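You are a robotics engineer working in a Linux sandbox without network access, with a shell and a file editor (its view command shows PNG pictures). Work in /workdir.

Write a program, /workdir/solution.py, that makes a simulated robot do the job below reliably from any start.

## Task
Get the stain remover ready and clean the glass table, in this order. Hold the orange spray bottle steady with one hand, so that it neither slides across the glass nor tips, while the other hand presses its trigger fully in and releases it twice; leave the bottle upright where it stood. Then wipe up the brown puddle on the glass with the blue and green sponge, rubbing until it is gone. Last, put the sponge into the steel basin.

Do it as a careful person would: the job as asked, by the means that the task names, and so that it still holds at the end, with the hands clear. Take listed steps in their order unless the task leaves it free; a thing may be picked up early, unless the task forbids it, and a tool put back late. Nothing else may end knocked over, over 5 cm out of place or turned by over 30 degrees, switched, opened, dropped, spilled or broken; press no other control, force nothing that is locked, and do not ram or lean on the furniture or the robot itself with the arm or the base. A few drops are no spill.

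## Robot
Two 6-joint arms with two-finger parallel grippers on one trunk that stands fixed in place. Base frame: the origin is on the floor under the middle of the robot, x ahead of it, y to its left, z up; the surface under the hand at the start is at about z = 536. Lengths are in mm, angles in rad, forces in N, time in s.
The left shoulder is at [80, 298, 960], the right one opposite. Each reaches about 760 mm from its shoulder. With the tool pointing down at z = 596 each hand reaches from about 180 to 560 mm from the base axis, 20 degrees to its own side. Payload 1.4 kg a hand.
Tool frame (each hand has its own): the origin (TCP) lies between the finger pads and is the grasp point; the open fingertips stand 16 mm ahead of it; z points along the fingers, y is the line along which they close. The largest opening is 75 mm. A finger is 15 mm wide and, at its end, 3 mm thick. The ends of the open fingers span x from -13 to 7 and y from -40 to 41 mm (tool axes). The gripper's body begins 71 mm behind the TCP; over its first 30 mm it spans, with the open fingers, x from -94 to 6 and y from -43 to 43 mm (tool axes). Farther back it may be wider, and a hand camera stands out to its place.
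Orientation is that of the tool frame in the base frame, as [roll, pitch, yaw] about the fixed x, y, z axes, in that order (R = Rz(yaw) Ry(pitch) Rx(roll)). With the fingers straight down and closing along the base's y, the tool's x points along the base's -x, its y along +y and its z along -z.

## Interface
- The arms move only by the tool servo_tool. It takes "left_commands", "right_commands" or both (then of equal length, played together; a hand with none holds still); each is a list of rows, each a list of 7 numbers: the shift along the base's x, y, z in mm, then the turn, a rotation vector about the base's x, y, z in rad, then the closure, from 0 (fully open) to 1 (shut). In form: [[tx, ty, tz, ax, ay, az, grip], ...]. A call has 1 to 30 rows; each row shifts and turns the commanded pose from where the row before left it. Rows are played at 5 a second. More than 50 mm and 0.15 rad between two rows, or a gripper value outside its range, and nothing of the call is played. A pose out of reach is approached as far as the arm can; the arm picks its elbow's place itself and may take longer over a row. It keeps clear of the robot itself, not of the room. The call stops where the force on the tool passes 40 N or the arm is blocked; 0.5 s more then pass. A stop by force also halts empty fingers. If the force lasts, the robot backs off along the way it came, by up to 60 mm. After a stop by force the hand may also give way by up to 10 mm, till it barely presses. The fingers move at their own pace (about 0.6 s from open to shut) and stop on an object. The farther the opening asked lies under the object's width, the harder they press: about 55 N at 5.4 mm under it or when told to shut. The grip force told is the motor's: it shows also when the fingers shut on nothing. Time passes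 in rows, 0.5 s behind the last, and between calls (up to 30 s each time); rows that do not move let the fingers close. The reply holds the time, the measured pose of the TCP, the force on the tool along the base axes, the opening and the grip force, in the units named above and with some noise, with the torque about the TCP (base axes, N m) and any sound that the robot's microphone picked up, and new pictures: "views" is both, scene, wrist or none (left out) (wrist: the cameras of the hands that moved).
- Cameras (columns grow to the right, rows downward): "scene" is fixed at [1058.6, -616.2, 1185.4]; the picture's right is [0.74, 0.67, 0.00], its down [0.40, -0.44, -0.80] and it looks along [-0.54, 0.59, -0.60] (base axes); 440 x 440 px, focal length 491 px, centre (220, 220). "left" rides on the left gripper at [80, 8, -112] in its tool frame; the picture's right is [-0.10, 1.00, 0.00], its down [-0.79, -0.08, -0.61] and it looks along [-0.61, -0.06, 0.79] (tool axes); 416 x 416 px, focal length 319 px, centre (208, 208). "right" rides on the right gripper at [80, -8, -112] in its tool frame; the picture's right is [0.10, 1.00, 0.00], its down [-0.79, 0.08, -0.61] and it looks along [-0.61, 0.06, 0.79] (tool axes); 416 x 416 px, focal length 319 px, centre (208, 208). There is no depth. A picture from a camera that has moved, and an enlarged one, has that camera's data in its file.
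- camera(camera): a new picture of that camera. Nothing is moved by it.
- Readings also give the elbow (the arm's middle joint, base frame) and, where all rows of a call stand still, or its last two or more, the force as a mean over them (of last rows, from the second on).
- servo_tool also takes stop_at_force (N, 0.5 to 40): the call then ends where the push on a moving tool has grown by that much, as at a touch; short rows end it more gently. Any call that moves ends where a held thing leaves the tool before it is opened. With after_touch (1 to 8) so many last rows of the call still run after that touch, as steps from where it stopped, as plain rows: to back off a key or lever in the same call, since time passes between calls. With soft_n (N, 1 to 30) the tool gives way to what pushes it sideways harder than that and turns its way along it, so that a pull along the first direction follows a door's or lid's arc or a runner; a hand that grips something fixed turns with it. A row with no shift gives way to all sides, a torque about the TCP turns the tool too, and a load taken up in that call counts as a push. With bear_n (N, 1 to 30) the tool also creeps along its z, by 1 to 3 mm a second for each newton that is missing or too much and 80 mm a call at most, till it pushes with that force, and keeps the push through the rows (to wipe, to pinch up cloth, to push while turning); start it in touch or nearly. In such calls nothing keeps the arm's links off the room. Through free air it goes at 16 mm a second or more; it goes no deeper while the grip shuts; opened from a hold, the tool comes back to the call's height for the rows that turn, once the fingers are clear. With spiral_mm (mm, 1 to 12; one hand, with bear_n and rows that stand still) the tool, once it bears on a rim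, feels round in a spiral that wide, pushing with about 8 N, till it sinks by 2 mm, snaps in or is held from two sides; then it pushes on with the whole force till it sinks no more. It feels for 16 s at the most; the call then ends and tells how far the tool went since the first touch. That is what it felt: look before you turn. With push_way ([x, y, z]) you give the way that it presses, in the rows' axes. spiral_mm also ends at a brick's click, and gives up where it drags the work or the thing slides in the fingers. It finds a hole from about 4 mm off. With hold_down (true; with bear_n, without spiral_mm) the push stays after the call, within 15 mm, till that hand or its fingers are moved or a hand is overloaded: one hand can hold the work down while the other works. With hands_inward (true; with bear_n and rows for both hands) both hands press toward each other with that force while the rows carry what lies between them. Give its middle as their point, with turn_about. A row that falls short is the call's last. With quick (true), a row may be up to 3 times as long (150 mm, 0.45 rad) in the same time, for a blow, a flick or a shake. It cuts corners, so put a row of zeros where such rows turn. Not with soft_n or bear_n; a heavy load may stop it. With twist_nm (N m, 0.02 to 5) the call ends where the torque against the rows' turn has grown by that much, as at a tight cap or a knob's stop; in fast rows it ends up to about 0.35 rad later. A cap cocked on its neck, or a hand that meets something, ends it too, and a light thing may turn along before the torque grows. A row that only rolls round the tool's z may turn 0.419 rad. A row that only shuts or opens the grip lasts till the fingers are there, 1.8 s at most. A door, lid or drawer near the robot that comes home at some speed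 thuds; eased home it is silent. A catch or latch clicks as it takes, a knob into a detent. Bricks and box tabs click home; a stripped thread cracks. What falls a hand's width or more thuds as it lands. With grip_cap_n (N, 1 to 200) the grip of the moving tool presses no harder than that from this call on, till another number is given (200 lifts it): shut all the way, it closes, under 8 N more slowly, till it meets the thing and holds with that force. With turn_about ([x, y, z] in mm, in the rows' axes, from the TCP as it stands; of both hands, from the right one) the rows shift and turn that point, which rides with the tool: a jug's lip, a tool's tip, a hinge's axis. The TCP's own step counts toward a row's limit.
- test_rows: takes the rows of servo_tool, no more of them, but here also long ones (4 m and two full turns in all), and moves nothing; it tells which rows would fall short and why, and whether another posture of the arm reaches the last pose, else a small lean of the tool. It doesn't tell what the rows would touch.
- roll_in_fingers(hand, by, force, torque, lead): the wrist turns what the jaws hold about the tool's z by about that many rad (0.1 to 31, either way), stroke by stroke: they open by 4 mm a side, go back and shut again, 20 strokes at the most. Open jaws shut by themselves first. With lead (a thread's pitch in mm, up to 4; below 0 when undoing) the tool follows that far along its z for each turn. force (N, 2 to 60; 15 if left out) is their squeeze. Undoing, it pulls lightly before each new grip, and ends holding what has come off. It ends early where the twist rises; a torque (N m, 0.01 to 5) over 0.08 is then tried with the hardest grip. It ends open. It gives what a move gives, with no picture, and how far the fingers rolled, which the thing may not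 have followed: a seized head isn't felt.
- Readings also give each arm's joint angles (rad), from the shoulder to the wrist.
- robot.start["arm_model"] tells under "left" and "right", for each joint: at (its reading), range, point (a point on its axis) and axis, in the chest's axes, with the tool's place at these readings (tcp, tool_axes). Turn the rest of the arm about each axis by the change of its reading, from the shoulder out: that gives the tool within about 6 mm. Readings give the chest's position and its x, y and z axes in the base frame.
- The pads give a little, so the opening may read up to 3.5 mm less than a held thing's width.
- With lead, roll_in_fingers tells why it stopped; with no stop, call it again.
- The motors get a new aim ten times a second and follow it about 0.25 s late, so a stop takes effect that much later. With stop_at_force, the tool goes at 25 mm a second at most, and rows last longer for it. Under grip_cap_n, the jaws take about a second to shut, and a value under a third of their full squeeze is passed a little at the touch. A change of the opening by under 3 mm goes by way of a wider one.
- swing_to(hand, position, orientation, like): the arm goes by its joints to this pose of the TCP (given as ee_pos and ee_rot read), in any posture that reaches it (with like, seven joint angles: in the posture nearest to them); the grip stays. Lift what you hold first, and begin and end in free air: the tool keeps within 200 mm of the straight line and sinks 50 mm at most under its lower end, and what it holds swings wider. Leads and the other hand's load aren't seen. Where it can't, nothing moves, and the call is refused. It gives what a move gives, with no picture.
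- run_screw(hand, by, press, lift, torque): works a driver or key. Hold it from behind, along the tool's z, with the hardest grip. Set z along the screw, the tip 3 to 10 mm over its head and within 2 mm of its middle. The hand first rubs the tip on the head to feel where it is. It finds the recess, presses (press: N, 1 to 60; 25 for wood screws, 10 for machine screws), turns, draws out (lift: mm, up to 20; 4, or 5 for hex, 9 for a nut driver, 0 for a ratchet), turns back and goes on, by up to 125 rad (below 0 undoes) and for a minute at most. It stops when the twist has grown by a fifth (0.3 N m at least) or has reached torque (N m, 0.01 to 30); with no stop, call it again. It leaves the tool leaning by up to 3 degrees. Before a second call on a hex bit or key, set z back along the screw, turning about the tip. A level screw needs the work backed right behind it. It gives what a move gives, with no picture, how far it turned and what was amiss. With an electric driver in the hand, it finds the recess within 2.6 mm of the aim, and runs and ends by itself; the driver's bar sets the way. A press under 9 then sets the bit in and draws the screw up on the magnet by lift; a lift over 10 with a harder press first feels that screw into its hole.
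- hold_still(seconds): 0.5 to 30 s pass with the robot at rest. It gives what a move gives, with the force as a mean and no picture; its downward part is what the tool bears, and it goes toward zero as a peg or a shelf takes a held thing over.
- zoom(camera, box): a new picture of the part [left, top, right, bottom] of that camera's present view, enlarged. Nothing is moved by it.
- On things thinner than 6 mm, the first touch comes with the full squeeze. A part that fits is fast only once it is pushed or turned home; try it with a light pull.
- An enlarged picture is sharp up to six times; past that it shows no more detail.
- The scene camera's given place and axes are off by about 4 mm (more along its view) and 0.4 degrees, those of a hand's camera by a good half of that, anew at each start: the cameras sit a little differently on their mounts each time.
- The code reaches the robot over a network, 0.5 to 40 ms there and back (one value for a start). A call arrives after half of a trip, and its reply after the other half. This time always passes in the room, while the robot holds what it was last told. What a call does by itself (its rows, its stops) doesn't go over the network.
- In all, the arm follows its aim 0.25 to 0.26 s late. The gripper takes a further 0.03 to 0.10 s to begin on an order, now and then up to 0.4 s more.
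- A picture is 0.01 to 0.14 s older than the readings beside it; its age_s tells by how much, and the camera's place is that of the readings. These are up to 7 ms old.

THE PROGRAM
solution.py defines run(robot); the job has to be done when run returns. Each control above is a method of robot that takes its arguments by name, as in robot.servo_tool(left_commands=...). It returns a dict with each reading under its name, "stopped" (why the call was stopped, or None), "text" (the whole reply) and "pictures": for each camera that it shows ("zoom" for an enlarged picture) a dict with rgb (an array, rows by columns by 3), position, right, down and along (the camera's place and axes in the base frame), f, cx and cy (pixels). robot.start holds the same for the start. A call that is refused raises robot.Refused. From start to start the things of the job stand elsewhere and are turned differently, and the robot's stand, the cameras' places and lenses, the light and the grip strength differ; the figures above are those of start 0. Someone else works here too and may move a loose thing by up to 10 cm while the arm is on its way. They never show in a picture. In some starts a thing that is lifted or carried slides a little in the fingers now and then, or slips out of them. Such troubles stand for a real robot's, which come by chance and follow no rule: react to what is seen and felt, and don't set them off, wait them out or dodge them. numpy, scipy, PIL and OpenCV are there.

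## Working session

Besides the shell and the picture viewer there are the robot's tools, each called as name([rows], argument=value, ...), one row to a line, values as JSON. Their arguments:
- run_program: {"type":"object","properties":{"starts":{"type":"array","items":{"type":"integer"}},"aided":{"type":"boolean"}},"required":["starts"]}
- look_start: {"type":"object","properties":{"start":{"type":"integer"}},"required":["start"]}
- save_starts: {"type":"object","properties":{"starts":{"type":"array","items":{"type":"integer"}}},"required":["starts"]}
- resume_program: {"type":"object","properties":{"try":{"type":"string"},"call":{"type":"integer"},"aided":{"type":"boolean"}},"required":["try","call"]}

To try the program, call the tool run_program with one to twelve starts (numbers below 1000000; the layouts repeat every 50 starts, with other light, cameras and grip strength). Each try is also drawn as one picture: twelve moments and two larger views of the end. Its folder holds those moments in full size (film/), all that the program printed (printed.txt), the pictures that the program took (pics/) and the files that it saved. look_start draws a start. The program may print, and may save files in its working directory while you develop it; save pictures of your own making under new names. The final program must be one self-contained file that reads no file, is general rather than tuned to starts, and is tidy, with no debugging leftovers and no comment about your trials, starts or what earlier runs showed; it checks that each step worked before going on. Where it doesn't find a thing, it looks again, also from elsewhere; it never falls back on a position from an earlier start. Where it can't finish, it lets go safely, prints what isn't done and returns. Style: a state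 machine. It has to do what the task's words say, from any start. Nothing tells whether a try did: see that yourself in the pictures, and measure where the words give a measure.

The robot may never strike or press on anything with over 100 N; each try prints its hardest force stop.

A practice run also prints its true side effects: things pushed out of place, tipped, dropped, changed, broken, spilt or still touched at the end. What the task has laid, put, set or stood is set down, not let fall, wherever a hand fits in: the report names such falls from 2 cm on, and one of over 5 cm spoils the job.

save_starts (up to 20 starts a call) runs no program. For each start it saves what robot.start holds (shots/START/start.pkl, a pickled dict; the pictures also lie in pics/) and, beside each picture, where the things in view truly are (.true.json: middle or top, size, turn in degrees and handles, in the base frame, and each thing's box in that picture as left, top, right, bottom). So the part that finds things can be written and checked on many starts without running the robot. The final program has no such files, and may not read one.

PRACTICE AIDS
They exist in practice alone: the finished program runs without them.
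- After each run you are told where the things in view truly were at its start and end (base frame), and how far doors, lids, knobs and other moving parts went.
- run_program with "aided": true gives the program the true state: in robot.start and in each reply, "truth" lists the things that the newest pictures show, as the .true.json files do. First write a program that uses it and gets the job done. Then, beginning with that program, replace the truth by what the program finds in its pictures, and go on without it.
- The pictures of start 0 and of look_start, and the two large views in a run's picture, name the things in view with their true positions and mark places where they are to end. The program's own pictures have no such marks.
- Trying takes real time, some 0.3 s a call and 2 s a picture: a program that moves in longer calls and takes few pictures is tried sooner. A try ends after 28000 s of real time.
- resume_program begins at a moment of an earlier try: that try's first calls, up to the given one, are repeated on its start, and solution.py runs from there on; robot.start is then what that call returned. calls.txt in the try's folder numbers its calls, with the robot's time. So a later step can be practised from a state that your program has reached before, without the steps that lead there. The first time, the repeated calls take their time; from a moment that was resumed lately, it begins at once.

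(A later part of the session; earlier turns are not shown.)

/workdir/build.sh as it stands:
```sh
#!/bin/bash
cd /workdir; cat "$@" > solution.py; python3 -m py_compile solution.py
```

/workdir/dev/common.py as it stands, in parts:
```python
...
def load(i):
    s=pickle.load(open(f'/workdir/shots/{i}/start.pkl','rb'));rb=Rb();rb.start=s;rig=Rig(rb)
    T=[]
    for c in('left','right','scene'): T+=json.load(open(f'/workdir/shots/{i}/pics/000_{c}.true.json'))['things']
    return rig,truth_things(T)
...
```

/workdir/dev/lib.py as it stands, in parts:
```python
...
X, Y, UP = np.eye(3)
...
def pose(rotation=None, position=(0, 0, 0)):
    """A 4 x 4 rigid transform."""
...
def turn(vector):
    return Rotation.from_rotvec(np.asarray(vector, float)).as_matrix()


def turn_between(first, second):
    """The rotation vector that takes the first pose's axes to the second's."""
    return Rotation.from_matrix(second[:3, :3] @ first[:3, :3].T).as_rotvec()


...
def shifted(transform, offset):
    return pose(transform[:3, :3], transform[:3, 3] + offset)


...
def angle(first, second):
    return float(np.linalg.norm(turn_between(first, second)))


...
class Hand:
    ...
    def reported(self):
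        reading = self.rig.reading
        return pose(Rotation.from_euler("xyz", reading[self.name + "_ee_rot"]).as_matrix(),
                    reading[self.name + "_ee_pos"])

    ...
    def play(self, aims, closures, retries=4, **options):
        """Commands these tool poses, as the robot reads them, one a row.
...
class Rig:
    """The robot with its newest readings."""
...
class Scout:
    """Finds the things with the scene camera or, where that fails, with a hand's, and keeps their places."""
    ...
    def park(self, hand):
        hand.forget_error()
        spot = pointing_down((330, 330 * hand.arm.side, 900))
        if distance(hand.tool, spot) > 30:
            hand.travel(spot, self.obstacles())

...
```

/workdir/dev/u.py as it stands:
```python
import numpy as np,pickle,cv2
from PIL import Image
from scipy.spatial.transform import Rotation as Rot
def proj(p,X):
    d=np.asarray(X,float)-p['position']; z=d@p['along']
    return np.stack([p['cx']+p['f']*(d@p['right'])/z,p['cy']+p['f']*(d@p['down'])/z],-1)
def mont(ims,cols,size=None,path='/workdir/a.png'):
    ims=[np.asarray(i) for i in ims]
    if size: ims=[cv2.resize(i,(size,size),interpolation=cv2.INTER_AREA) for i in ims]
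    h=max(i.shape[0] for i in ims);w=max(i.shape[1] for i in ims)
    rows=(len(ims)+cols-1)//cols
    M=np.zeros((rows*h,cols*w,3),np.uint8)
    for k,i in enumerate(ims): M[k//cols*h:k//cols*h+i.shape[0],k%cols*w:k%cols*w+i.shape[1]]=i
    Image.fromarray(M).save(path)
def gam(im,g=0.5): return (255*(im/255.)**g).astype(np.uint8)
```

```bash
cd /workdir; cat dev/exp_servo.py | head -120; ls dev runs | head -120; cat dev/tplan.py dev/common.py
```

```text
import pickle
def run(robot):
    np.set_printoptions(suppress=True,precision=1,linewidth=200)
    rig=Rig(robot);sc=Scout(rig)
    for h in rig.hands: sc.park(h)
    rng=np.random.default_rng(1);log=[]
    DEAD=np.array([1.2,1.2,2,2.5,3,6])/1000
    def step(h,goal,gain):
        qd=h.arm.solve(goal)[0];q=h.arm.solve(h.reported)[0];e=qd-q
        way=np.where(np.abs(e)>DEAD,np.sign(e),0);aim=np.where(way!=0,qd+gain*way*h.SLACK,q)
        h.play([h.arm.tool(aim)],[0]);log.append((h.name,aim,way,h.arm.solve(h.reported)[0],q,np.array(rig.reading[h.name+'_contact_force']),np.array(rig.reading[h.name+'_ft_torque'])))
        return distance(h.reported,goal)
    for h,room in((rig.left,1.0),(rig.right,0.3),(rig.left,0.12)):
        for x in range(300,800,2):
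            base=pointing_down((x,250*h.arm.side,850))@pose(turn(-0.5*Y))
            if h.arm.solve(base)[1]<room and x>400: break
        h.travel(base,sc.obstacles());print(h.name,x,h.arm.solve(base)[1],h.q.round(2).tolist())
        for name in('old',1.0,0.8):
            E=[]
            for k in range(6):
                d=rng.normal(size=3);goal=shifted(base,3*d/np.linalg.norm(d))
                if name=='old':
                    row=[]
                    for _ in range(4): h.follow([h.arm.solve(goal)[0]]);row.append(distance(h.reported,goal))
                else: row=[step(h,goal,name) for _ in range(4)]
                E.append(row)
            print(name,np.mean(E,0),np.max(E,0),'min',np.min(E,1))
    pickle.dump(log,open('servo.pkl','wb'))
dev:
aik.py
clear.py
common.py
cover.py
exp_close.py
exp_fric.py
exp_joint.py
exp_noise.py
exp_pump.py
exp_self.py
exp_servo.py
exp_wipe.py
exp_zoom.py
fing.py
ik0.py
kin.py
lib.py
log.py
pics.py
plan0.py
puddles.pkl
shape.py
showfit.py
t.py
t2.py
tfind.py
tpark.py
tpinch.py
tpinch2.py
tplan.py
tsee.py
tstain.py
ttab.py
tz2.py
tzoom.py
u.py

runs:
004_start0
004_start13
004_start18
004_start23
005_start21
006_start13
007_start14
007_start19
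007_start22
007_start3
007_start5
007_start9
008_start1
008_start7
009_start1
010_start14
011_start14
012_start1
013_start3
013_start6
014_start3
014_start6
015_start13
016_start13
016_start15
016_start19
016_start23
017_start0
017_start3
018_start0
018_start1
018_start10
018_start11
018_start2
018_start3
018_start4
018_start5
018_start6
018_start7
018_start8
018_start9
019_start1
019_start11
019_start2
019_start3
019_start4
019_start5
020_start1
021_start2
021_start5
022_start2
023_start2
023_start5
023_start7
from common import *
import sys
P=pickle.load(open('puddles.pkl','rb'));base=P[1][0]-P[1][0].mean(0)
for i in eval(sys.argv[1]):
    rig,T=load(i);t=time.time()
    pts=P[i][0] if i in P and len(P[i][0])>1400 else base+{6:(372,125,536),10:(375,125,536),12:(375,125,536),16:(372,125,536),17:(405,90,536),26:(368,122,536)}[i]
    obs=np.vstack([T['bottle'].balls,T['basin'].balls]);row=f"{i:2d} d{np.linalg.norm(pts.mean(0)-T['bottle'].place[:3,3]):4.0f} sp{T['sponge'].place[:2,3]}"
    pl=plan_pick(rig.hands,T['sponge'],obs,lambda h,l:plan_wipe(h,l,pts[::4],obs,15))
    if not pl: print(row,'NO PICK',bool(plan_pick(rig.hands,T['sponge'],obs,lambda h,l:[0])));continue
    h,g,s=pl;w=plan_wipe(h,g.load,pts,obs,15);tl=lambda g:(*g.kind,round(np.degrees(np.arcsin(g.tool[2,1]))))
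    row+=f" {h.name} tilt,lean{tl(g)} s{s:.0f} cov{w[1].mean():.3f} n{len(w[0])} t{time.time()-t:.0f}"
    tk=rig.other(h);h.load=g.load
    takings=list(sponge_grasps(SPONGES[0],[0]));tt=[k for k in takings if plan_stowing(tk,k.load,T['basin'],obs)]
    row+=f" | basin{T['basin'].place[:2,3]} takings {len(tt)} t{time.time()-t:.0f}"
    ground=np.vstack([pts,apply(T['basin'].place,ring(0,60,60)),T['bottle'].place[:3,3],T['sponge'].place[:3,3]])
    H=plan_handover(h,tk,tt or takings,ground,pts,obs)
    if H:
        row+=f" ho {len(H)} {H[0][:2,3]} {np.degrees(heading(H[0])):.0f} off{np.linalg.norm(pts-H[0][:3,3],axis=1).min():.0f} t{time.time()-t:.0f}"
        pl=plan_pick(rig.hands,Thing(SPONGES[0],H[0]),obs,lambda h,l:plan_stowing(h,l,T['basin'],obs))
        if pl:
            st=plan_stowing(pl[0],pl[1].load,T['basin'],obs);S=st[0]@np.linalg.inv(pl[1].load.grasp)
            row+=f" {pl[0].name}{tl(pl[1])} off{np.linalg.norm((S-T['basin'].place)[:2,3]):.0f} gap{gaps(pl[0].arm.balls(pl[0].arm.solve(st[0])[0]),T['basin'].balls).min():.0f} h{st[0][2,3]-536:.0f} c{apply(S,(0,0,16))[2]-555:.0f} tip{np.degrees(np.arccos(min(S[2,2],1))):.0f} t{time.time()-t:.0f}"
    print(row,flush=True)
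from lib import *
from u import *
import pickle,json,time
np.set_printoptions(suppress=True,precision=0,linewidth=200)
class Rb: pass
def fakezoom(p,pt,half):
    v=View(p);c=v.project(pt);r=half*v.focal/v.depth(pt);k=220/r
    M=np.array([[k,0,220-k*(c[0]-.5)-.5],[0,k,220-k*(c[1]-.5)-.5]]);q=dict(p);q['rgb']=cv2.warpAffine(p['rgb'],M,(440,440),flags=cv2.INTER_CUBIC)
    q['f']=p['f']*k;q['cx']=220+k*(p['cx']-c[0]);q['cy']=220+k*(p['cy']-c[1]);return q
def truth_things(T):
    T={t['name']:t for t in T};o={}
    if 'small spray bottle' in T:
        b=T['small spray bottle'];B=standing(*b['centre'][:2],np.radians(b['yaw']+180));o['bottle']=Thing(BOTTLE,shifted(B,-8.3*B[:3,0]))
    if 'sponge' in T:
        k=np.array(T['sponge']['corners']);e=max((k[1]-k[0],k[2]-k[1]),key=lambda e:np.linalg.norm(e[:2]));o['sponge']=Thing(SPONGES[0],standing(*T['sponge']['centre'][:2],np.arctan2(e[1],e[0])))
    if 'steel basin' in T: o['basin']=Thing(BASIN,standing(*T['steel basin']['centre'][:2],0))
    return o
def load(i):
    s=pickle.load(open(f'/workdir/shots/{i}/start.pkl','rb'));rb=Rb();rb.start=s;rig=Rig(rb)
    T=[]
    for c in('left','right','scene'): T+=json.load(open(f'/workdir/shots/{i}/pics/000_{c}.true.json'))['things']
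    return rig,truth_things(T)
def pic(path):
    j=json.load(open(path[:-4]+'.json'));j['rgb']=np.array(Image.open(path).convert('RGB'));return j
def draw(rgb,v,shape,places):
    im=gam(np.asarray(rgb),.75).copy()
    for P,c in zip(places,((0,255,255),(255,0,255),(255,255,0))):
        for u in v.project(apply(P,outline(shape,v,P,3)[0])): cv2.circle(im,tuple(np.floor(u).astype(int).tolist()),0,c,-1)
    return im
```

```bash
cd /workdir; grep -n "pick" -A14 runs/019_start11/printed.txt | cut -c1-230 | head -90
```

```text
87:[174] t=236 pick
88-     [176] see left blue-green [0.97, 0.97] c0.94 d[  6.7 -11.1   4.4] r[ 0.5  0.4 -3. ] rel[ 26.9 -16.5 170.4] sh[0. 0. 0.] tw[0. 0. 0.]
89-     [178] see left blue-green [0.98, 0.98] c0.96 d[-0.7 -0.6 -1.1] r[ 0.3  0.1 -0. ] rel[ 1.4 -5.3 96.6] sh[-9.3 12.3 -4.7] tw[-0.5 -0.4  3. ]
90-     [184] see left blue-green [0.98] c0.96 d[-1.1  1.1  0.2] r[0.1 0.  0.2] rel[ 8.1  0.9 72.8] sh[-9.3 12.3 -4.7] tw[-0.5 -0.4  3. ]
91-     [190] see left blue-green [0.98] c0.96 d[-0.8  1.2  0.3] r[ 0.3 -0.   0.1] rel[ 9.3  1.8 35.9] sh[-9.3 12.3 -4.7] tw[-0.5 -0.4  3. ]
92-     [196] see left blue-green [0.98] c0.97 d[-2.7 -0.2 -0.1] r[-0.   0.2  3.1] rel[ 9.6 -0.6 36.1] sh[-9.3 12.3 -4.7] tw[-0.5 -0.4  3. ]
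93-     [202] see left blue-green [0.98] c0.96 d[-2.9  0.5 -0.2] r[0.  0.1 3.3] rel[ 9.1  0.5 36.5] sh[-9.3 12.3 -4.7] tw[-0.5 -0.4  3. ]
94:Setback while picking up the sponge: the left hand stays 16 mm off its grasp
95-[205] t=277 survey
96-     [207] fit orange 224 scene [ 223.2 -340.4] 0.46
97-     [208] fit orange 224 scene [337.2  73.6] 0.20
98-     [209] fit orange 224 scene [ 215.3 -299. ] 0.41
99-     lookout for 79 points
100-     [211] see left orange [0.82, 0.81] c0.81 d[-10.3 -18.7   3.4] r[ 0.3 -1.9 -0.1] rel[ 333.  -140.9  333.7] sh[0. 0. 0.] tw[0. 0. 0.]
101-     [212] fit orange 224 hand [490.6  60. ] 0.81
102-     [213] rim [ 518. -324.] 0.67
103-     [214] rim [ 516. -324.] 0.66
104-     [216] fit blue-green 32 scene [385.1 310.2] 0.99
105-     [216] fit blue-green 62 scene [382.5 283.4] 0.59
106-    bottle [490.6  60. ] err[-2.  19.5] -6d basin [ 516. -324.] err[-9.  3.] 0d sponge [385.1 310.2] err[-7.9 11.2] 0d B[485.0, 44.0, 648.0] -25.0 0
107-[216] t=286 inspect
108-     lookout for 953 points
--
111:[220] t=294 pick
112-     [222] see left blue-green [0.97, 0.97] c0.95 d[ 6.7 -7.5  4.3] r[ 1.7  0.3 -2.5] rel[ 65.7 -14.8 156. ] sh[0. 0. 0.] tw[0. 0. 0.]
113-     [224] see left blue-green [0.98, 0.98] c0.96 d[-1.3 -1.5 -0.9] r[ 0.1 -0.4 -0.1] rel[23.7 -3.8 92. ] sh[-9.9 10.1 -6.2] tw[-1.7 -0.3  2.5]
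114-     [230] see left blue-green [0.98] c0.96 d[-0.7  1.9  0.1] r[-0.  -0.2  0.2] rel[20.1  1.2 76.1] sh[-9.9 10.1 -6.2] tw[-1.7 -0.3  2.5]
115-     [236] see left blue-green [0.98] c0.97 d[-1.6 -1.5 -0.8] r[ 0.2 -0.2 -0.2] rel[ 9.7  0.2 43.7] sh[-9.9 10.1 -6.2] tw[-1.7 -0.3  2.5]
116-     [242] see left blue-green [0.68] c0.90 d[-3.4 -1.1 -0.2] r[-0.8  0.9  2. ] rel[ 7.2 -1.6 42.9] sh[-9.9 10.1 -6.2] tw[-1.7 -0.3  2.5]
117-     [248] see left blue-green [0.98] c0.97 d[-2.1 -0.  -0. ] r[-0.1 -0.3  4.9] rel[10.6  0.2 41.6] sh[-9.9 10.1 -6.2] tw[-1.7 -0.3  2.5]
118:Setback while picking up the sponge: the left hand stays 20 mm off its grasp
119-[251] t=332 survey
120-     [253] fit orange 224 scene [ 223.4 -340.5] 0.46
121-     [254] fit orange 224 scene [349.7  85.2] 0.20
122-     [255] fit orange 224 scene [ 217.9 -298.3] 0.40
123-     lookout for 79 points
124-     [257] see left orange [0.83, 0.8] c0.77 d[ -1.4 -23.2   5.7] r[-0.2 -2.3  0.8] rel[ 162.8 -140.6  322.8] sh[0. 0. 0.] tw[0. 0. 0.]
125-     [258] fit orange 224 hand [494.6  52.2] 0.83
126-     [259] rim [ 518. -324.] 0.66
127-     [260] rim [ 516. -324.] 0.66
128-     [262] fit blue-green 32 scene [379.  307.8] 0.99
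129-     [262] fit blue-green 62 scene [374.8 282.4] 0.61
130-    bottle [494.6  52.2] err[ 2.1 11.7] -5d basin [ 516. -324.] err[-9.  3.] 0d sponge [379.  307.8] err[-8.  11.8] -1d B[485.0, 44.0, 648.0] -25.0 0
131-[262] t=341 inspect
132-     lookout for 922 points
--
135:[266] t=349 pick
136-     [268] see left blue-green [0.97, 0.97] c0.94 d[  6.  -10.9   3.7] r[-0.1  0.1 -2.5] rel[ 19.  -15.3 167.8] sh[0. 0. 0.] tw[0. 0. 0.]
137-     [270] see left blue-green [0.98, 0.98] c0.96 d[ 0.4 -0.9 -0.2] r[ 0.5  0.2 -0.2] rel[-2.1 -4.9 98.8] sh[-7.2 10.2 -3.6] tw[ 0.1 -0.1  2.5]
138-     [276] see left blue-green [0.98] c0.96 d[-1.5  0.1 -0.1] r[0.1 0.1 0.2] rel[ 6.3  0.2 73.1] sh[-7.2 10.2 -3.6] tw[ 0.1 -0.1  2.5]
139-     [282] see left blue-green [0.98] c0.96 d[-0.8  1.2  0.1] r[0.2 0.3 0.2] rel[ 6.9  0.7 38.9] sh[-7.2 10.2 -3.6] tw[ 0.1 -0.1  2.5]
140-     [288] see left blue-green [0.98] c0.96 d[ 0.  -1.9  0.1] r[ 0.1  0.1 -0.2] rel[ 9.1  0.1 38.1] sh[-7.2 10.2 -3.6] tw[ 0.1 -0.1  2.5]
141-     [294] see left blue-green [0.98] c0.96 d[-0.4  1.5 -0. ] r[-0.  -0.2  1. ] rel[ 9.4  2.9 38.2] sh[-7.2 10.2 -3.6] tw[ 0.1 -0.1  2.5]
142:Setback while picking up the sponge: the left hand stays 18 mm off its grasp
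143-[297] t=386 survey
144-     [299] fit orange 224 scene [ 223.4 -340.4] 0.47
145-     [300] fit orange 224 scene [339.2  78.2] 0.20
146-     [301] fit orange 224 scene [ 215.6 -299.5] 0.42
147-     lookout for 78 points
148-     [303] see left orange [0.83, 0.83] c0.78 d[ -3.8 -17.9   3.6] r[ 0.4 -1.9  0. ] rel[ 165.7 -143.8  323.9] sh[0. 0. 0.] tw[0. 0. 0.]
149-     [304] fit orange 224 hand [495.9  47.9] 0.82
150-     [305] rim [ 518. -324.] 0.67
151-     [306] rim [ 516. -324.] 0.66
152-     [308] fit blue-green 32 scene [389.7 337.8] 0.99
153-     [308] fit blue-green 62 scene [374.7 312.6] 0.58
154-    bottle [495.9  47.9] err[3.4 7.4] -3d basin [ 516. -324.] err[-9.  3.] 0d sponge [389.7 337.8] err[-7.3 11.8] 0d B[485.0, 44.0, 648.0] -25.0 0
155-[308] t=395 inspect
156-     lookout for 924 points
--
159:[312] t=404 pick
160-     [314] see left blue-green [0.97, 0.97] c0.95 d[ 6.2 -9.5  2. ] r[ 0.3 -1.4 -2.3] rel[ -5.4   6.7 171.6] sh[0. 0. 0.] tw[0. 0. 0.]
161-     [316] see left blue-green [0.98, 0.98] c0.96 d[ 1.7 -0.6  1.2] r[-0.2  1.3 -0.6] rel[  6.   -3.3 101.6] sh[-2.5  9.9 -1.8] tw[-0.3  1.4  2.3]
162-     [322] see left blue-green [0.98] c0.96 d[-1.2 -0.3  0.1] r[-0.   0.1  0.2] rel[-7.4  1.  72.8] sh[-2.5  9.9 -1.8] tw[-0.3  1.4  2.3]
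163-     [328] see left blue-green [0.98] c0.96 d[ 0.   1.1 -0.2] r[-0.1  0.5  0.1] rel[-11.2   1.6  37.3] sh[-2.5  9.9 -1.8] tw[-0.3  1.4  2.3]
164-     [334] see left blue-green [0.98] c0.96 d[-0.2 -0.5  0.3] r[-0.2  0.2 -0.1] rel[-10.7   1.5  38.3] sh[-2.5  9.9 -1.8] tw[-0.3  1.4  2.3]
165-     [340] see left blue-green [0.98] c0.96 d[ 0.7 -1.5 -0.1] r[-0.   0.1 -0.1] rel[-12.5   2.1  37. ] sh[-2.5  9.9 -1.8] tw[-0.3  1.4  2.3]
166:Setback while picking up the sponge: the left hand stays 18 mm off its grasp
167-[343] t=440 survey
168-     [345] fit orange 224 scene [ 223.5 -340.4] 0.45
169-     [346] fit orange 224 scene [344.9  75.6] 0.20
170-     [347] fit orange 224 scene [ 215.5 -300. ] 0.40
171-     lookout for 77 points
172-     [349] see left orange [0.81, 0.81] c0.81 d[ -9.5 -12.9   2. ] r[ 0.6 -1.4 -1.2] rel[ 337.  -145.2  330.9] sh[0. 0. 0.] tw[0. 0. 0.]
173-     [350] fit orange 224 hand [493.4  48.4] 0.82
174-     [351] rim [ 518. -324.] 0.66
175-     [352] rim [ 516. -324.] 0.66
176-     [354] fit blue-green 32 scene [389.7 337.8] 0.99
177-     [354] fit blue-green 62 scene [374.7 312.6] 0.58
178-    bottle [493.4  48.4] err[0.9 7.9] -4d basin [ 516. -324.] err[-9.  3.] 0d sponge [389.7 337.8] err[-7.3 11.8] 0d B[485.0, 44.0, 648.0] -25.0 0
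179-[354] t=450 inspect
```

```bash
cd /workdir; sed -n 176,204p runs/019_start11/calls.txt | cut -c1-260; ls runs/019_start11 | head -80; ls runs/019_start11/pics | sed -n 1,200p | tr '\n' ' '; cat dev/tsee.py; sed -n 60,87p runs/019_start11/printed.txt | cut -c1-220
```

```text
176 250.2 s camera
177 252.2 s servo_tool
178 252.2 s camera
179 254.2 s servo_tool
180 255.0 s servo_tool
181 255.8 s servo_tool
182 256.5 s servo_tool
183 257.3 s servo_tool
184 257.3 s camera
185 259.3 s servo_tool
186 260.1 s servo_tool
187 260.8 s servo_tool
188 261.6 s servo_tool
189 262.4 s servo_tool
190 262.4 s camera
191 263.4 s servo_tool
192 264.2 s servo_tool
193 264.9 s servo_tool
194 265.7 s servo_tool
195 266.4 s servo_tool
196 266.4 s camera
197 267.7 s servo_tool
198 268.4 s servo_tool
199 269.2 s servo_tool
200 269.9 s servo_tool
201 270.7 s servo_tool
202 270.7 s camera
203 271.9 s servo_tool
204 273.7 s servo_tool
calls.txt
film
film.png
pics
printed.txt
see_015.pkl
see_017.pkl
see_023.pkl
see_029.pkl
see_035.pkl
see_039.pkl
see_041.pkl
see_047.pkl
see_051.pkl
see_057.pkl
see_063.pkl
see_069.pkl
see_086.pkl
see_093.pkl
see_095.pkl
see_101.pkl
see_107.pkl
see_113.pkl
see_119.pkl
see_123.pkl
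see_125.pkl
see_131.pkl
see_133.pkl
see_135.pkl
see_137.pkl
see_143.pkl
see_165.pkl
see_168.pkl
see_173.pkl
see_176.pkl
see_178.pkl
see_184.pkl
see_190.pkl
see_196.pkl
see_202.pkl
see_211.pkl
see_219.pkl
see_222.pkl
see_224.pkl
see_230.pkl
see_236.pkl
see_242.pkl
see_248.pkl
see_257.pkl
see_265.pkl
see_268.pkl
see_270.pkl
see_276.pkl
see_282.pkl
see_288.pkl
see_294.pkl
see_303.pkl
see_311.pkl
see_314.pkl
see_316.pkl
see_322.pkl
see_328.pkl
see_334.pkl
see_340.pkl
see_349.pkl
see_357.pkl
see_360.pkl
see_362.pkl
see_368.pkl
see_374.pkl
see_380.pkl
see_386.pkl
see_395.pkl
see_403.pkl
see_406.pkl
see_408.pkl
see_415.pkl
see_422.pkl
see_429.pkl
see_436.pkl
000_left.json 000_left.png 000_right.json 000_right.png 000_scene.json 000_scene.png 003_scene.json 003_scene.png 004_zoom.json 004_zoom.png 005_zoom.json 005_zoom.png 006_zoom.json 006_zoom.png 009_right.json 009_right.png 011_scene.json 011_scene.png 012_zoom.json 012_zoom.png 013_scene.json 013_scene.png 014_zoom.json 014_zoom.png 017_right.json 017_right.png 019_right.json 019_right.png 026_right.json 026_right.png 033_right.json 033_right.png 040_right.json 040_right.png 045_left.json 045_left.png 048_left.json 048_left.png 054_left.json 054_left.png 059_left.json 059_left.png 066_left.json 066_left.png 072_left.json 072_left.png 079_left.json 079_left.png 083_scene.json 083_scene.png 085_scene.json 085_scene.png 094_scene.json 094_scene.png 095_zoom.json 095_zoom.png 096_zoom.json 096_zoom.png 097_zoom.json 097_zoom.png 100_left.json 100_left.png 102_scene.json 102_scene.png 103_zoom.json 103_zoom.png 104_scene.json 104_scene.png 105_zoom.json 105_zoom.png 107_left.json 107_left.png 110_left.json 110_left.png 116_left.json 116_left.png 123_left.json 123_left.png 129_left.json 129_left.png 136_left.json 136_left.png 141_right.json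 141_right.png 144_right.json 144_right.png 150_right.json 150_right.png 152_right.json 152_right.png 154_right.json 154_right.png 156_right.json 156_right.png 163_right.json 163_right.png 166_scene.json 166_scene.png 168_scene.json 168_scene.png 170_scene.json 170_scene.png 172_scene.json 172_scene.png 181_scene.json 181_scene.png 182_zoom.json 182_zoom.png 183_zoom.json 183_zoom.png 184_zoom.json 184_zoom.png 186_left.json 186_left.png 190_left.json 190_left.png 192_scene.json 192_scene.png 193_zoom.json 193_zoom.png 195_right.json 195_right.png 199_left.json 199_left.png 201_left.json 201_left.png 207_left.json 207_left.png 213_left.json 213_left.png 220_left.json 220_left.png 226_left.json 226_left.png 230_scene.json 230_scene.png 231_zoom.json 231_zoom.png 232_zoom.json 232_zoom.png 233_zoom.json 233_zoom.png 235_left.json 235_left.png 237_scene.json 237_scene.png 238_zoom.json 238_zoom.png 239_scene.json 239_scene.png 240_zoom.json 240_zoom.png 241_zoom.json 241_zoom.png 243_left.json 243_left.png 247_left.json 247_left.png 249_left.json 249_left.png 255_left.json 255_left.png 261_left.json 261_left.png 267_left.json 267_left.png 274_left.json 274_left.png 278_scene.json 278_scene.png 279_zoom.json 279_zoom.png 280_zoom.json 280_zoom.png 281_zoom.json 281_zoom.png 283_left.json 283_left.png 285_scene.json 285_scene.png 286_zoom.json 286_zoom.png 287_scene.json 287_scene.png 288_zoom.json 288_zoom.png 289_zoom.json 289_zoom.png 291_left.json 291_left.png 294_left.json 294_left.png 297_left.json 297_left.png 303_left.json 303_left.png 309_left.json 309_left.png 315_left.json 315_left.png from common import *
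import sys
def seeview(path):
    d=pickle.load(open(path,'rb'));P=d['place']
    v=View(dict(rgb=d['colour'],position=P[:3,3],right=P[:3,0],down=P[:3,1],along=P[:3,2],f=d['focal'],cx=d['centre'][0],cy=d['centre'][1]));v.seen=d['seen'].astype(np.float32)
    return d,v
if __name__=='__main__':
    ims=[]
    for a in sys.argv[1:]:
        r,n=a.split(':');d,v=seeview(f'/workdir/runs/{r}/see_{int(n):03d}.pkl')
        im=draw(d['colour'],v,BOTTLE if d['tint']=='orange' else SPONGES[0],[d['fit']]);ims.append(im)
    mont(ims,3)
     [143] see right orange [0.93] c0.89 d[ 2.4 -2.5  1.1] r[-0.1 -0.1 -0. ] rel[ 15.9   7.1 143.5] sh[  6.7   9.5 -16.8] tw[-1.5  5.1 -5.2]
    B[484.0, 45.0, 648.0] -25.0 0
[144] t=179 pump
     trigger 46.2 45.6 61.4 49.8 20.0 [482.0, 45.0, 649.0]
     trigger 67.2 0.0 61.4 49.8 -0.0 [482.0, 43.0, 649.0]
    B[482.0, 43.0, 649.0] -25.0 0
[148] t=184 pump
     trigger 44.1 40.8 61.4 49.8 20.0 [482.0, 45.0, 648.0]
     trigger 67.8 0.5 61.4 49.8 -0.0 [484.0, 43.0, 649.0]
    B[484.0, 43.0, 649.0] -25.0 0
[152] t=188 release
     [161] fit orange 224 scene [ 223.3 -340.4] 0.45
     [162] fit orange 224 scene [347.9  91.2] 0.20
     [163] fit orange 224 scene [ 215.4 -299.7] 0.41
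     lookout for 80 points
     [165] see left orange [0.51, 0.35] c0.33 d[ -8.  -20.3   4.6] r[-2.9  1.1 -0.5] rel[316.1 -58.5 322.8] sh[0. 0. 0.] tw[0. 0. 0.]
     [166] fit orange 224 hand [328.6 124.6] 0.45
     [166] fit orange 224 hand [360.2 107. ] 0.48
     [166] fit orange 224 hand [494.9  31.6] 0.51
     lookout for 18 points
     [168] see left orange [0.57, 0.85] c0.87 d[ -0.2 -22.2   0.7] r[ 0.5 -2.1  1.2] rel[ 91.7  -2.8 340.5] sh[0. 0. 0.] tw[0. 0. 0.]
     [169] fit orange 224 hand [494.2  55.7] 0.87
    bottle [494.2  55.7] err[ 1.7 15.2] -5d basin [ 516. -324.] err[-9.  3.] 0d sponge [396.9 307. ] err[-7.1 11. ] 0d B[485.0, 44.0, 648.0] -25.0 0
[169] t=226 find_puddle
     lookout for 3644 points
     [173] see right orange [0.9, 0.9] c0.81 d[ 3.4  7.1 24.1] r[ 2.2 -4.1  4.1] rel[ 93.4 199.1 292.3] sh[0. 0. 0.] tw[0. 0. 0.]
    stains 7864 [372.4 132.3 536. ]
[174] t=236 pick
```

```bash
cd /workdir/dev; cat ../src/[0-9]* > lib.py; python3 tsee.py 019_start11:184 019_start11:190 019_start11:196 019_start11:202 019_start11:288 019_start11:334; python3 - <<'E'
import pickle,numpy as np
np.set_printoptions(suppress=True,precision=3,linewidth=200)
for n in(178,184,190,196,202,288,334):
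    d=pickle.load(open(f'/workdir/runs/019_start11/see_{n:03d}.pkl','rb'))
    print(n,d['q'],d['reported'][:3,3],d['truth'][:3,3],np.degrees(np.arctan2(d['truth'][1,0],d['truth'][0,0])), (np.linalg.inv(d['fit'])@d['tool'])[:3,:3].ravel())
E
```

```text
178 [ 0.113  1.072  1.74   0.379  1.599 -0.846] [409.  298.  636.3] [404. 296. 536.] -52.23692202596801 [ 0.999  0.002  0.035  0.001 -1.     0.02   0.035 -0.02  -0.999]
184 [ 0.112  1.147  1.724  0.349  1.604 -0.846] [398.9 300.5 612.7] [404. 296. 536.] -52.23692202596801 [ 0.998  0.001  0.056 -0.001 -0.999  0.039  0.056 -0.039 -0.998]
190 [ 0.11   1.267  1.665  0.288  1.607 -0.848] [396.5 302.3 576.1] [404. 296. 536.] -52.23692202596801 [ 0.998 -0.002  0.057 -0.004 -0.999  0.041  0.057 -0.041 -0.998]
196 [ 0.108  1.267  1.665  0.291  1.611 -0.848] [395.2 303.5 576.3] [402. 296. 536.] -48.63295073948821 [ 0.997 -0.054  0.061 -0.056 -0.998  0.036  0.059 -0.039 -0.997]
202 [ 0.105  1.267  1.665  0.298  1.607 -0.792] [391.5 302.6 576.5] [400. 296. 536.] 135.0 [ 0.996 -0.053  0.064 -0.056 -0.998  0.037  0.062 -0.041 -0.997]
288 [ 0.079  1.25   1.707  0.272  1.588 -0.552] [377.  300.7 577.8] [387. 296. 536.] 146.84207611532776 [ 0.998  0.005  0.065  0.002 -0.999  0.038  0.065 -0.037 -0.997]
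334 [-0.105  1.286  1.602  0.361  1.569  0.183] [382.8 325.8 577.9] [397. 326. 536.] -161.16156644201925 [-0.996 -0.001 -0.094 -0.003  1.     0.019  0.094  0.019 -0.995]
```

View /workdir/dev/a.png

```text
The path /workdir/dev/a.png does not exist. Please provide a valid path.
```

```bash
cd /workdir/dev; cat u.py; python3 - <<'E'
from common import *
rig,T=load(11);np.set_printoptions(precision=3)
print(rig.left.arm.low,rig.left.arm.high)
print(rig.robot.start['arm_model']['left'])
print(rig.robot.start['chest position'])
E
```

```text
import numpy as np,pickle,cv2
from PIL import Image
from scipy.spatial.transform import Rotation as Rot
def proj(p,X):
    d=np.asarray(X,float)-p['position']; z=d@p['along']
    return np.stack([p['cx']+p['f']*(d@p['right'])/z,p['cy']+p['f']*(d@p['down'])/z],-1)
def mont(ims,cols,size=None,path='/workdir/a.png'):
    ims=[np.asarray(i) for i in ims]
    if size: ims=[cv2.resize(i,(size,size),interpolation=cv2.INTER_AREA) for i in ims]
    h=max(i.shape[0] for i in ims);w=max(i.shape[1] for i in ims)
    rows=(len(ims)+cols-1)//cols
    M=np.zeros((rows*h,cols*w,3),np.uint8)
    for k,i in enumerate(ims): M[k//cols*h:k//cols*h+i.shape[0],k%cols*w:k%cols*w+i.shape[1]]=i
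    Image.fromarray(M).save(path)
def gam(im,g=0.5): return (255*(im/255.)**g).astype(np.uint8)
[-2.583 -1.536  0.035 -1.536  0.035 -2.059] [3.019 2.059 3.054 1.536 3.107 2.059]
{'at': [0.13247, 0.44244, 0.0, 1.56573, 1.12853, 1.57638, 0.13177], 'range': [[-2.58309, 3.01942], [-1.53589, 2.05949], [0.0, 0.0], [0.03491, 3.05433], [-1.53589, 1.53589], [0.03491, 3.10669], [-2.05949, 2.05949]], 'point': [[60.0, 300.0, -40.9], [79.8, 297.3, 0.0], [79.8, 297.3, 0.0], [191.9, 282.4, 238.6], [437.0, 249.7, 189.2], [476.6, 244.5, 115.4], [437.6, 249.9, 79.9]], 'axis': [[0.0, 0.0, -1.0], [0.1321, 0.9912, 0.0], [0.0, 0.0, 0.0], [0.1321, 0.9912, 0.0], [0.1321, 0.9912, 0.0], [0.9912, -0.1321, 0.0049], [-0.0056, -0.0049, 1.0]], 'slides': [False, False, False, False, False, False, False], 'tcp': [394.3, 250.6, -51.4], 'tool_axes': [[-1.0, 0.0008, -0.0056], [0.0007, 1.0, 0.0049], [0.0056, 0.0049, -1.0]]}
[0.0, 0.1, 960.1]
```

View /workdir/a.png

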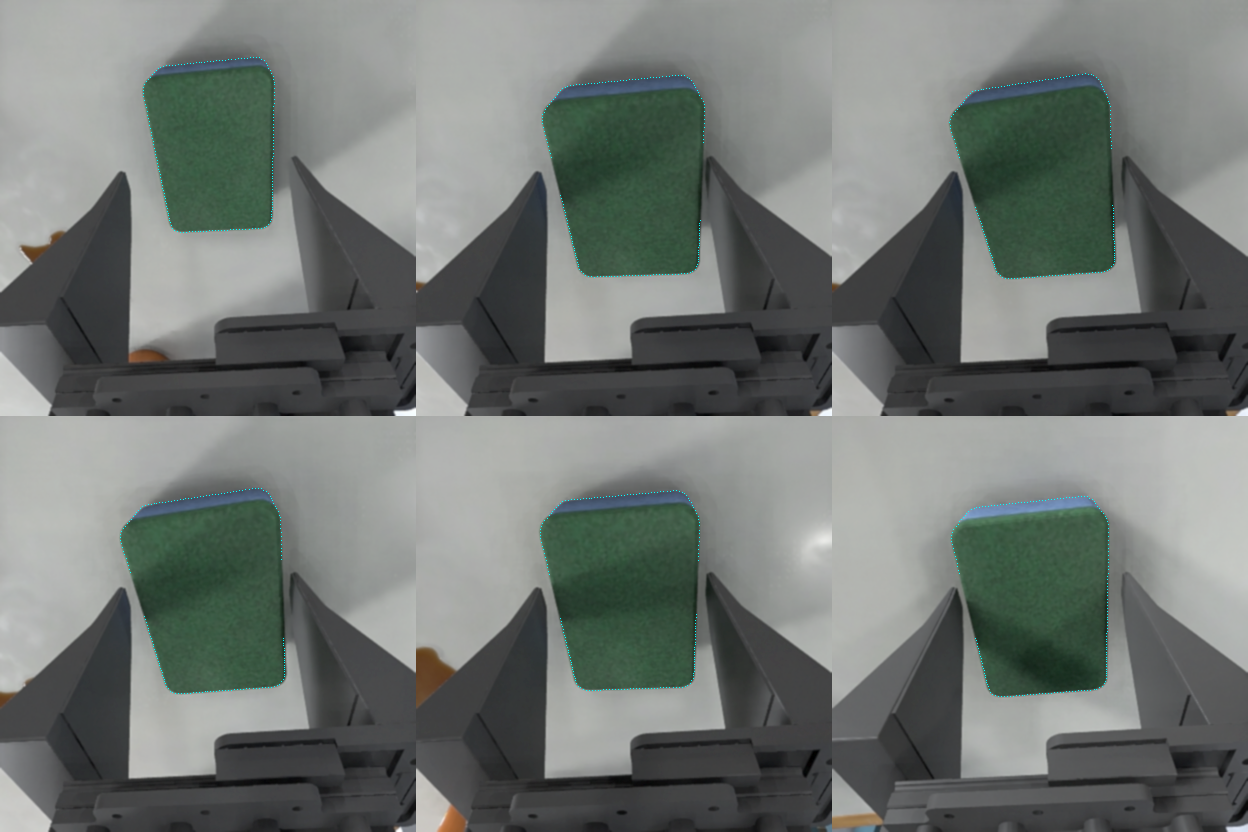

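```bash
cd /workdir; cat > dev/exp_sync.py <<'E'


def run(robot):
    np.set_printoptions(suppress=True,precision=1,linewidth=200)
    rig=Rig(robot);sc=Scout(rig)
    for h in rig.hands: sc.park(h)
    h=rig.left
    def st(tag,full=False):
        print(tag,'cmd',h.command[:3,3],'rep-cmd',(h.reported-h.command)[:3,3],np.degrees(turn_between(h.command,h.reported)),'stopped',rig.reading['stopped'])
        t=rig.reading['text']
        print('    ',[l for l in t.split('\n') if not re.match(r'(left|right)_|chest|time',l)] if not full else t)
    st('parked',True)
    print(list(rig.reading))
    r=robot.test_rows(left_commands=[[0,0,0,0,0,0,0]]);print(r.keys(),r['text'])
    r=robot.test_rows(left_commands=[[600,0,0,0,0,0,0]]);print(r['text'])
    home=h.command
    def trip(tag,goal):
        for g,n in((goal,' out'),(home,' back')):
            try: h.play([g],[0])
            except Setback as s: print('SB',s)
            st(tag+n)
        off=h.reported[:3,3]-h.command[:3,3]
        if np.linalg.norm(off)>12 or angle(h.command,h.reported)>0.05:
            h.command=h.reported;h.play([home],[0]);st(tag+' resync')
    trip('far',shifted(home,(400,0,0)))
    trip('slightly far',shifted(home,(300,0,0)))
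    trip('chest',shifted(home,(-220,0,0)))
    trip('other',shifted(home,(0,-620,0)))
    trip('roll',home@pose(turn(2.6*UP)))
    trip('up',shifted(home,(0,0,300)))
E
./build.sh src/[0-9]* dev/exp_sync.py
```

```text
(no output)
```

run_program(starts=[2], aided=true)

```text
start 2: the program ran to its end; ended at 39 s after 22 calls; force stops 0; side effects: sponge was laid on the spill, not wiped over it; picture: runs/024_start2/film.png
truly, at the start (base frame, mm): small spray bottle middle [602.0, 59.0, 648.0], turned 176.0 degrees; small spray bottle trigger middle [633.0, 57.0, 716.0], turned to -0.0 degrees (shut 0.0, open 20.0); sponge middle [578.0, 272.0, 552.0]; steel basin middle [570.0, -215.0, 575.0], turned 32.0 degrees
truly, at the end (base frame, mm): small spray bottle middle [602.0, 59.0, 648.0], turned 176.0 degrees; small spray bottle trigger middle [633.0, 57.0, 716.0], turned to -0.0 degrees (shut 0.0, open 20.0); sponge middle [578.0, 272.0, 552.0]; steel basin middle [570.0, -215.0, 575.0], turned 32.0 degrees
truly, parts that move: small spray bottle trigger turns from 0 (shut) to 20 (open) degrees: -0 at the start, -0 to -0 on the way, -0 at the end
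  1.9 -1.9] [-0.2 -0.4 -0.2] stopped None
     ["left hand out of reach, approached as far as the arm can: row 4 (row 4: the arm would meet the robot's body; short by 46.0 mm and 0.0 rad)", "left joints allow a turn about the tool's z of: [1.571, 0.0]"]
chest back cmd [331.5 330.9 905. ] rep-cmd [89.5  2.4 -2.1] [-0.3 -0.8 -0.4] stopped None
     ["left joints allow a turn about the tool's z of: [1.92, -2.269]"]
chest resync cmd [331.5 330.9 905. ] rep-cmd [ 0.3 -2.7 -2.1] [-0.3  0.7 -0. ] stopped None
     ["left joints allow a turn about the tool's z of: [2.094, -2.269]"]
other out cmd [ 331.5 -289.1  905. ] rep-cmd [ -2.3 203.2   4.6] [-0.9  0.3 -0.3] stopped None
     ['left hand out of reach, approached as far as the arm can: row 9 (row 9: joint 4 at its end (1 is at the shoulder); short by 18.0 mm and 0.0 rad)', "left joints allow a turn about the tool's z of: [0.0, -1.047]"]
other back cmd [331.5 330.9 905. ] rep-cmd [ -3.9 206.6   1.4] [0.5 0.4 0. ] stopped None
     ["left joints allow a turn about the tool's z of: [1.396, -2.793]"]
other resync cmd [331.5 330.9 905. ] rep-cmd [ 1.4  3.5 -3.2] [-0.5  0.3 -0.2] stopped None
     ["left joints allow a turn about the tool's z of: [1.92, -2.269]"]
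roll out cmd [331.5 330.9 905. ] rep-cmd [ 2.9 -1.  -3.5] [-0.2  1.1 29.5] stopped None
     ['left hand out of reach, approached as far as the arm can: row 15 (row 15: joint 6 at its end (1 is at the shoulder); short by 1.0 mm and 0.087 rad)', "left joints allow a turn about the tool's z of: [0.0, -4.363]"]
roll back cmd [331.5 330.9 905. ] rep-cmd [ 2.9  0.6 -2.7] [-1.   0.5 29.4] stopped None
     ["left joints allow a turn about the tool's z of: [2.443, -1.745]"]
roll resync cmd [331.5 330.9 905. ] rep-cmd [-0.3  1.1 -1.4] [-0.5  0.   0.7] stopped None
     ["left joints allow a turn about the tool's z of: [1.92, -2.269]"]
up out cmd [ 331.5  330.9 1205. ] rep-cmd [  -0.7   -0.  -170.1] [-0.3 -0.6  0.4] stopped None
     ['left hand out of reach, approached as far as the arm can: row 4 (row 4: joint 4 at its end (1 is at the shoulder); short by 41.0 mm and 0.0 rad)', "left joints allow a turn about the tool's z of: [2.094, -2.269]"]
up back cmd [331.5 330.9 905. ] rep-cmd [   2.8    0.3 -166.3] [-0.3 -1.3  0.2] stopped None
     ["left joints allow a turn about the tool's z of: [2.094, -2.269]"]
up resync cmd [331.5 330.9 905. ] rep-cmd [-3.2 -0.2 -6. ] [-0.3  1.4  0.1] stopped None
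     ["left joints allow a turn about the tool's z of: [1.92, -2.269]"]
```

```bash
cd /workdir; head -60 runs/024_start2/printed.txt | cut -c1-400
```

```text
parked cmd [331.5 330.9 905. ] rep-cmd [-1.  -1.3 -3.7] [0.5 0.7 0.2] stopped None
     time: 4.5
left_ee_pos: [330.5, 329.6, 901.3]
left_ee_rot: [3.136, 0.003, -3.138]
left_contact_force: [0.4, -0.9, -1.5]
left_ft_torque: [0.05, -0.02, 0.03]
left_opening: 75.0
left_grip_force: 0.0
left_joint angles: [-0.091, 0.209, 0.0, 1.909, 1.019, 1.576, -0.089]
left_elbow: [130.8, 306.5, 1219.2]
right_ee_pos: [330.7, -331.8, 900.9]
right_ee_rot: [-3.133, 0.0, 3.142]
right_contact_force: [3.7, 1.8, -0.1]
right_ft_torque: [-0.06, 0.04, -0.11]
right_opening: 74.9
right_grip_force: 0.0
right_joint angles: [-0.096, 0.213, 0.0, 1.908, 1.021, 1.58, -0.096]
right_elbow: [134.6, -306.8, 1214.7]
right joints allow a turn about the tool's z of: [2.269, -2.094]
chest position: [0.1, -0.0, 960.0]
chest axes: [[1.0, 0.0, 0.0], [0.0, 1.0, 0.0], [0.0, 0.0, 1.0]]
['stopped', 'text', 'time', 'left_ee_pos', 'left_ee_rot', 'left_contact_force', 'left_ft_torque', 'left_opening', 'left_grip_force', 'left_joint angles', 'left_elbow', 'right_ee_pos', 'right_ee_rot', 'right_contact_force', 'right_ft_torque', 'right_opening', 'right_grip_force', 'right_joint angles', 'right_elbow', 'chest position', 'chest axes', 'truth', 'pictures', 'arm_model', "left joints allow
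dict_keys(['stopped', 'text', 'every row is in reach', 'truth', 'pictures']) every row is in reach
left hand would fall short: row 1 (row 1: joint 4 at its end (1 is at the shoulder); short by 416.0 mm and 0.0 rad; no clear posture reaches the last pose from here)
far out cmd [731.5 330.9 905. ] rep-cmd [-212.     3.8    3.4] [ 0.6 -1.7 -0. ] stopped None
     ['left hand out of reach, approached as far as the arm can: row 5 (row 5: joint 4 at its end (1 is at the shoulder); short by 39.0 mm and 0.0 rad)', "left joints allow a turn about the tool's z of: [1.92, -2.094]"]
far back cmd [331.5 330.9 905. ] rep-cmd [-125.7   -0.8   -0.2] [ 0.6 -0.2  0.1] stopped None
     ["left hand out of reach, approached as far as the arm can: row 8 (row 8: the arm would meet the robot's body; short by 41.0 mm and 0.0 rad)", "left joints allow a turn about the tool's z of: [1.745, 0.0]"]
far resync cmd [331.5 330.9 905. ] rep-cmd [-4.2  0.4  2. ] [-0.4 -0.4 -0.1] stopped None
     ["left joints allow a turn about the tool's z of: [1.92, -2.269]"]
slightly far out cmd [631.5 330.9 905. ] rep-cmd [-115.8    4.6    2. ] [-0.4 -0.9 -0.1] stopped None
     ['left hand out of reach, approached as far as the arm can: row 5 (row 5: joint 4 at its end (1 is at the shoulder); short by 29.0 mm and 0.0 rad)', "left joints allow a turn about the tool's z of: [1.92, -2.094]"]
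slightly far back cmd [331.5 330.9 905. ] rep-cmd [-115.7   -0.8    1.7] [-0.3 -0.1  0.1] stopped None
     ["left joints allow a turn about the tool's z of: [1.92, -2.269]"]
slightly far resync cmd [331.5 330.9 905. ] rep-cmd [-3.6  3.2 -2.2] [-0.2 -0.8 -0.5] stopped None
     ["left joints allow a turn about the tool's z of: [1.92, -2.269]"]
chest out cmd [111.5 330.9 905. ] rep-cmd [90.5  1.9 -1.9] [-0.2 -0.4 -0.2] stopped None
     ["left hand out of reach, approached as far as the arm can: row 4 (row 4: the arm would meet the robot's body; short by 46.0 mm and 0.0 rad)", "left joints allow a turn about the tool's z of: [1.571, 0.0]"]
chest back cmd [331.5 330.9 905. ] rep-cmd [89.5  2.4 -2.1] [-0.3 -0.8 -0.4] stopped None
     ["left joints allow a turn about the tool's z of: [1.92, -2.269]"]
chest resync cmd [331.5 330.9 905. ] rep-cmd [ 0.3 -2.7 -2.1] [-0.3  0.7 -0. ] stopped None
     ["left joints allow a turn about the tool's z of: [2.094, -2.269]"]
other out cmd [ 331.5 -289.1  905. ] rep-cmd [ -2.3 203.2   4.6] [-0.9  0.3 -0.3] stopped None
     ['left hand out of reach, approached as far as the arm can: row 9 (row 9: joint 4 at its end (1 is at the shoulder); short by 18.0 mm and 0.0 rad)', "left joints allow a turn about the tool's z of: [0.0, -1.047]"]
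other back cmd [331.5 330.9 905. ] rep-cmd [ -3.9 206.6   1.4] [0.5 0.4 0. ] stopped None
     ["left joints allow a turn about the tool's z of: [1.396, -2.793]"]
other resync cmd [331.5 330.9 905. ] rep-cmd [ 1.4  3.5 -3.2] [-0.5  0.3 -0.2] stopped None
     ["left joints allow a turn about the tool's z of: [1.92, -2.269]"]
roll out cmd [331.5 330.9 905. ] rep-cmd [ 2.9 -1.  -3.5] [-0.2  1.1 29.5] stopped None
     ['left hand out of reach, approached as far as the arm can: row 15 (row 15: joint 6 at its end (1 is at the shoulder); short by 1.0 mm and 0.087 rad)', "left joints allow a turn about the tool's z of: [0.0, -4.363]"]
roll back cmd [331.5 330.9 905. ] rep-cmd [ 2.9  0.6 -2.7] [-1.   0.5 29.4] stopped None
     ["left joints allow a turn about the tool's z of: [2.443, -1.745]"]
roll resync cmd [331.5 330.9 905. ] rep-cmd [-0.3  1.1 -1.4] [-0.5  0.   0.7] stopped None
     ["left joints allow a turn about the tool's z of: [1.92, -2.269]"]
up out cmd [ 331.5  330.9 1205. ] rep-cmd [  -0.7   -0.  -170.1] [-0.3 -0.6  0.4] stopped None
     ['left hand out of reach, approached as far as the arm can: row 4 (row 4: joint 4 at its end (1 is at the shoulder); short by 41.0 mm and 0.0 rad)', "left joints allow a turn about the tool's z of: [2.094, -2.269]"]
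up back cmd [331.5 330.9 905. ] rep-cmd [   2.8    0.3 -166.3] [-0.3 -1.3  0.2] stopped None
     ["left joints allow a turn about the tool's z of: [2.094, -2.269]"]
up resync cmd [331.5 330.9 905. ] rep-cmd [-3.2 -0.2 -6. ] [-0.3  1.4  0.1] stopped None
     ["left joints allow a turn about the tool's z of: [1.92, -2.269]"]
```

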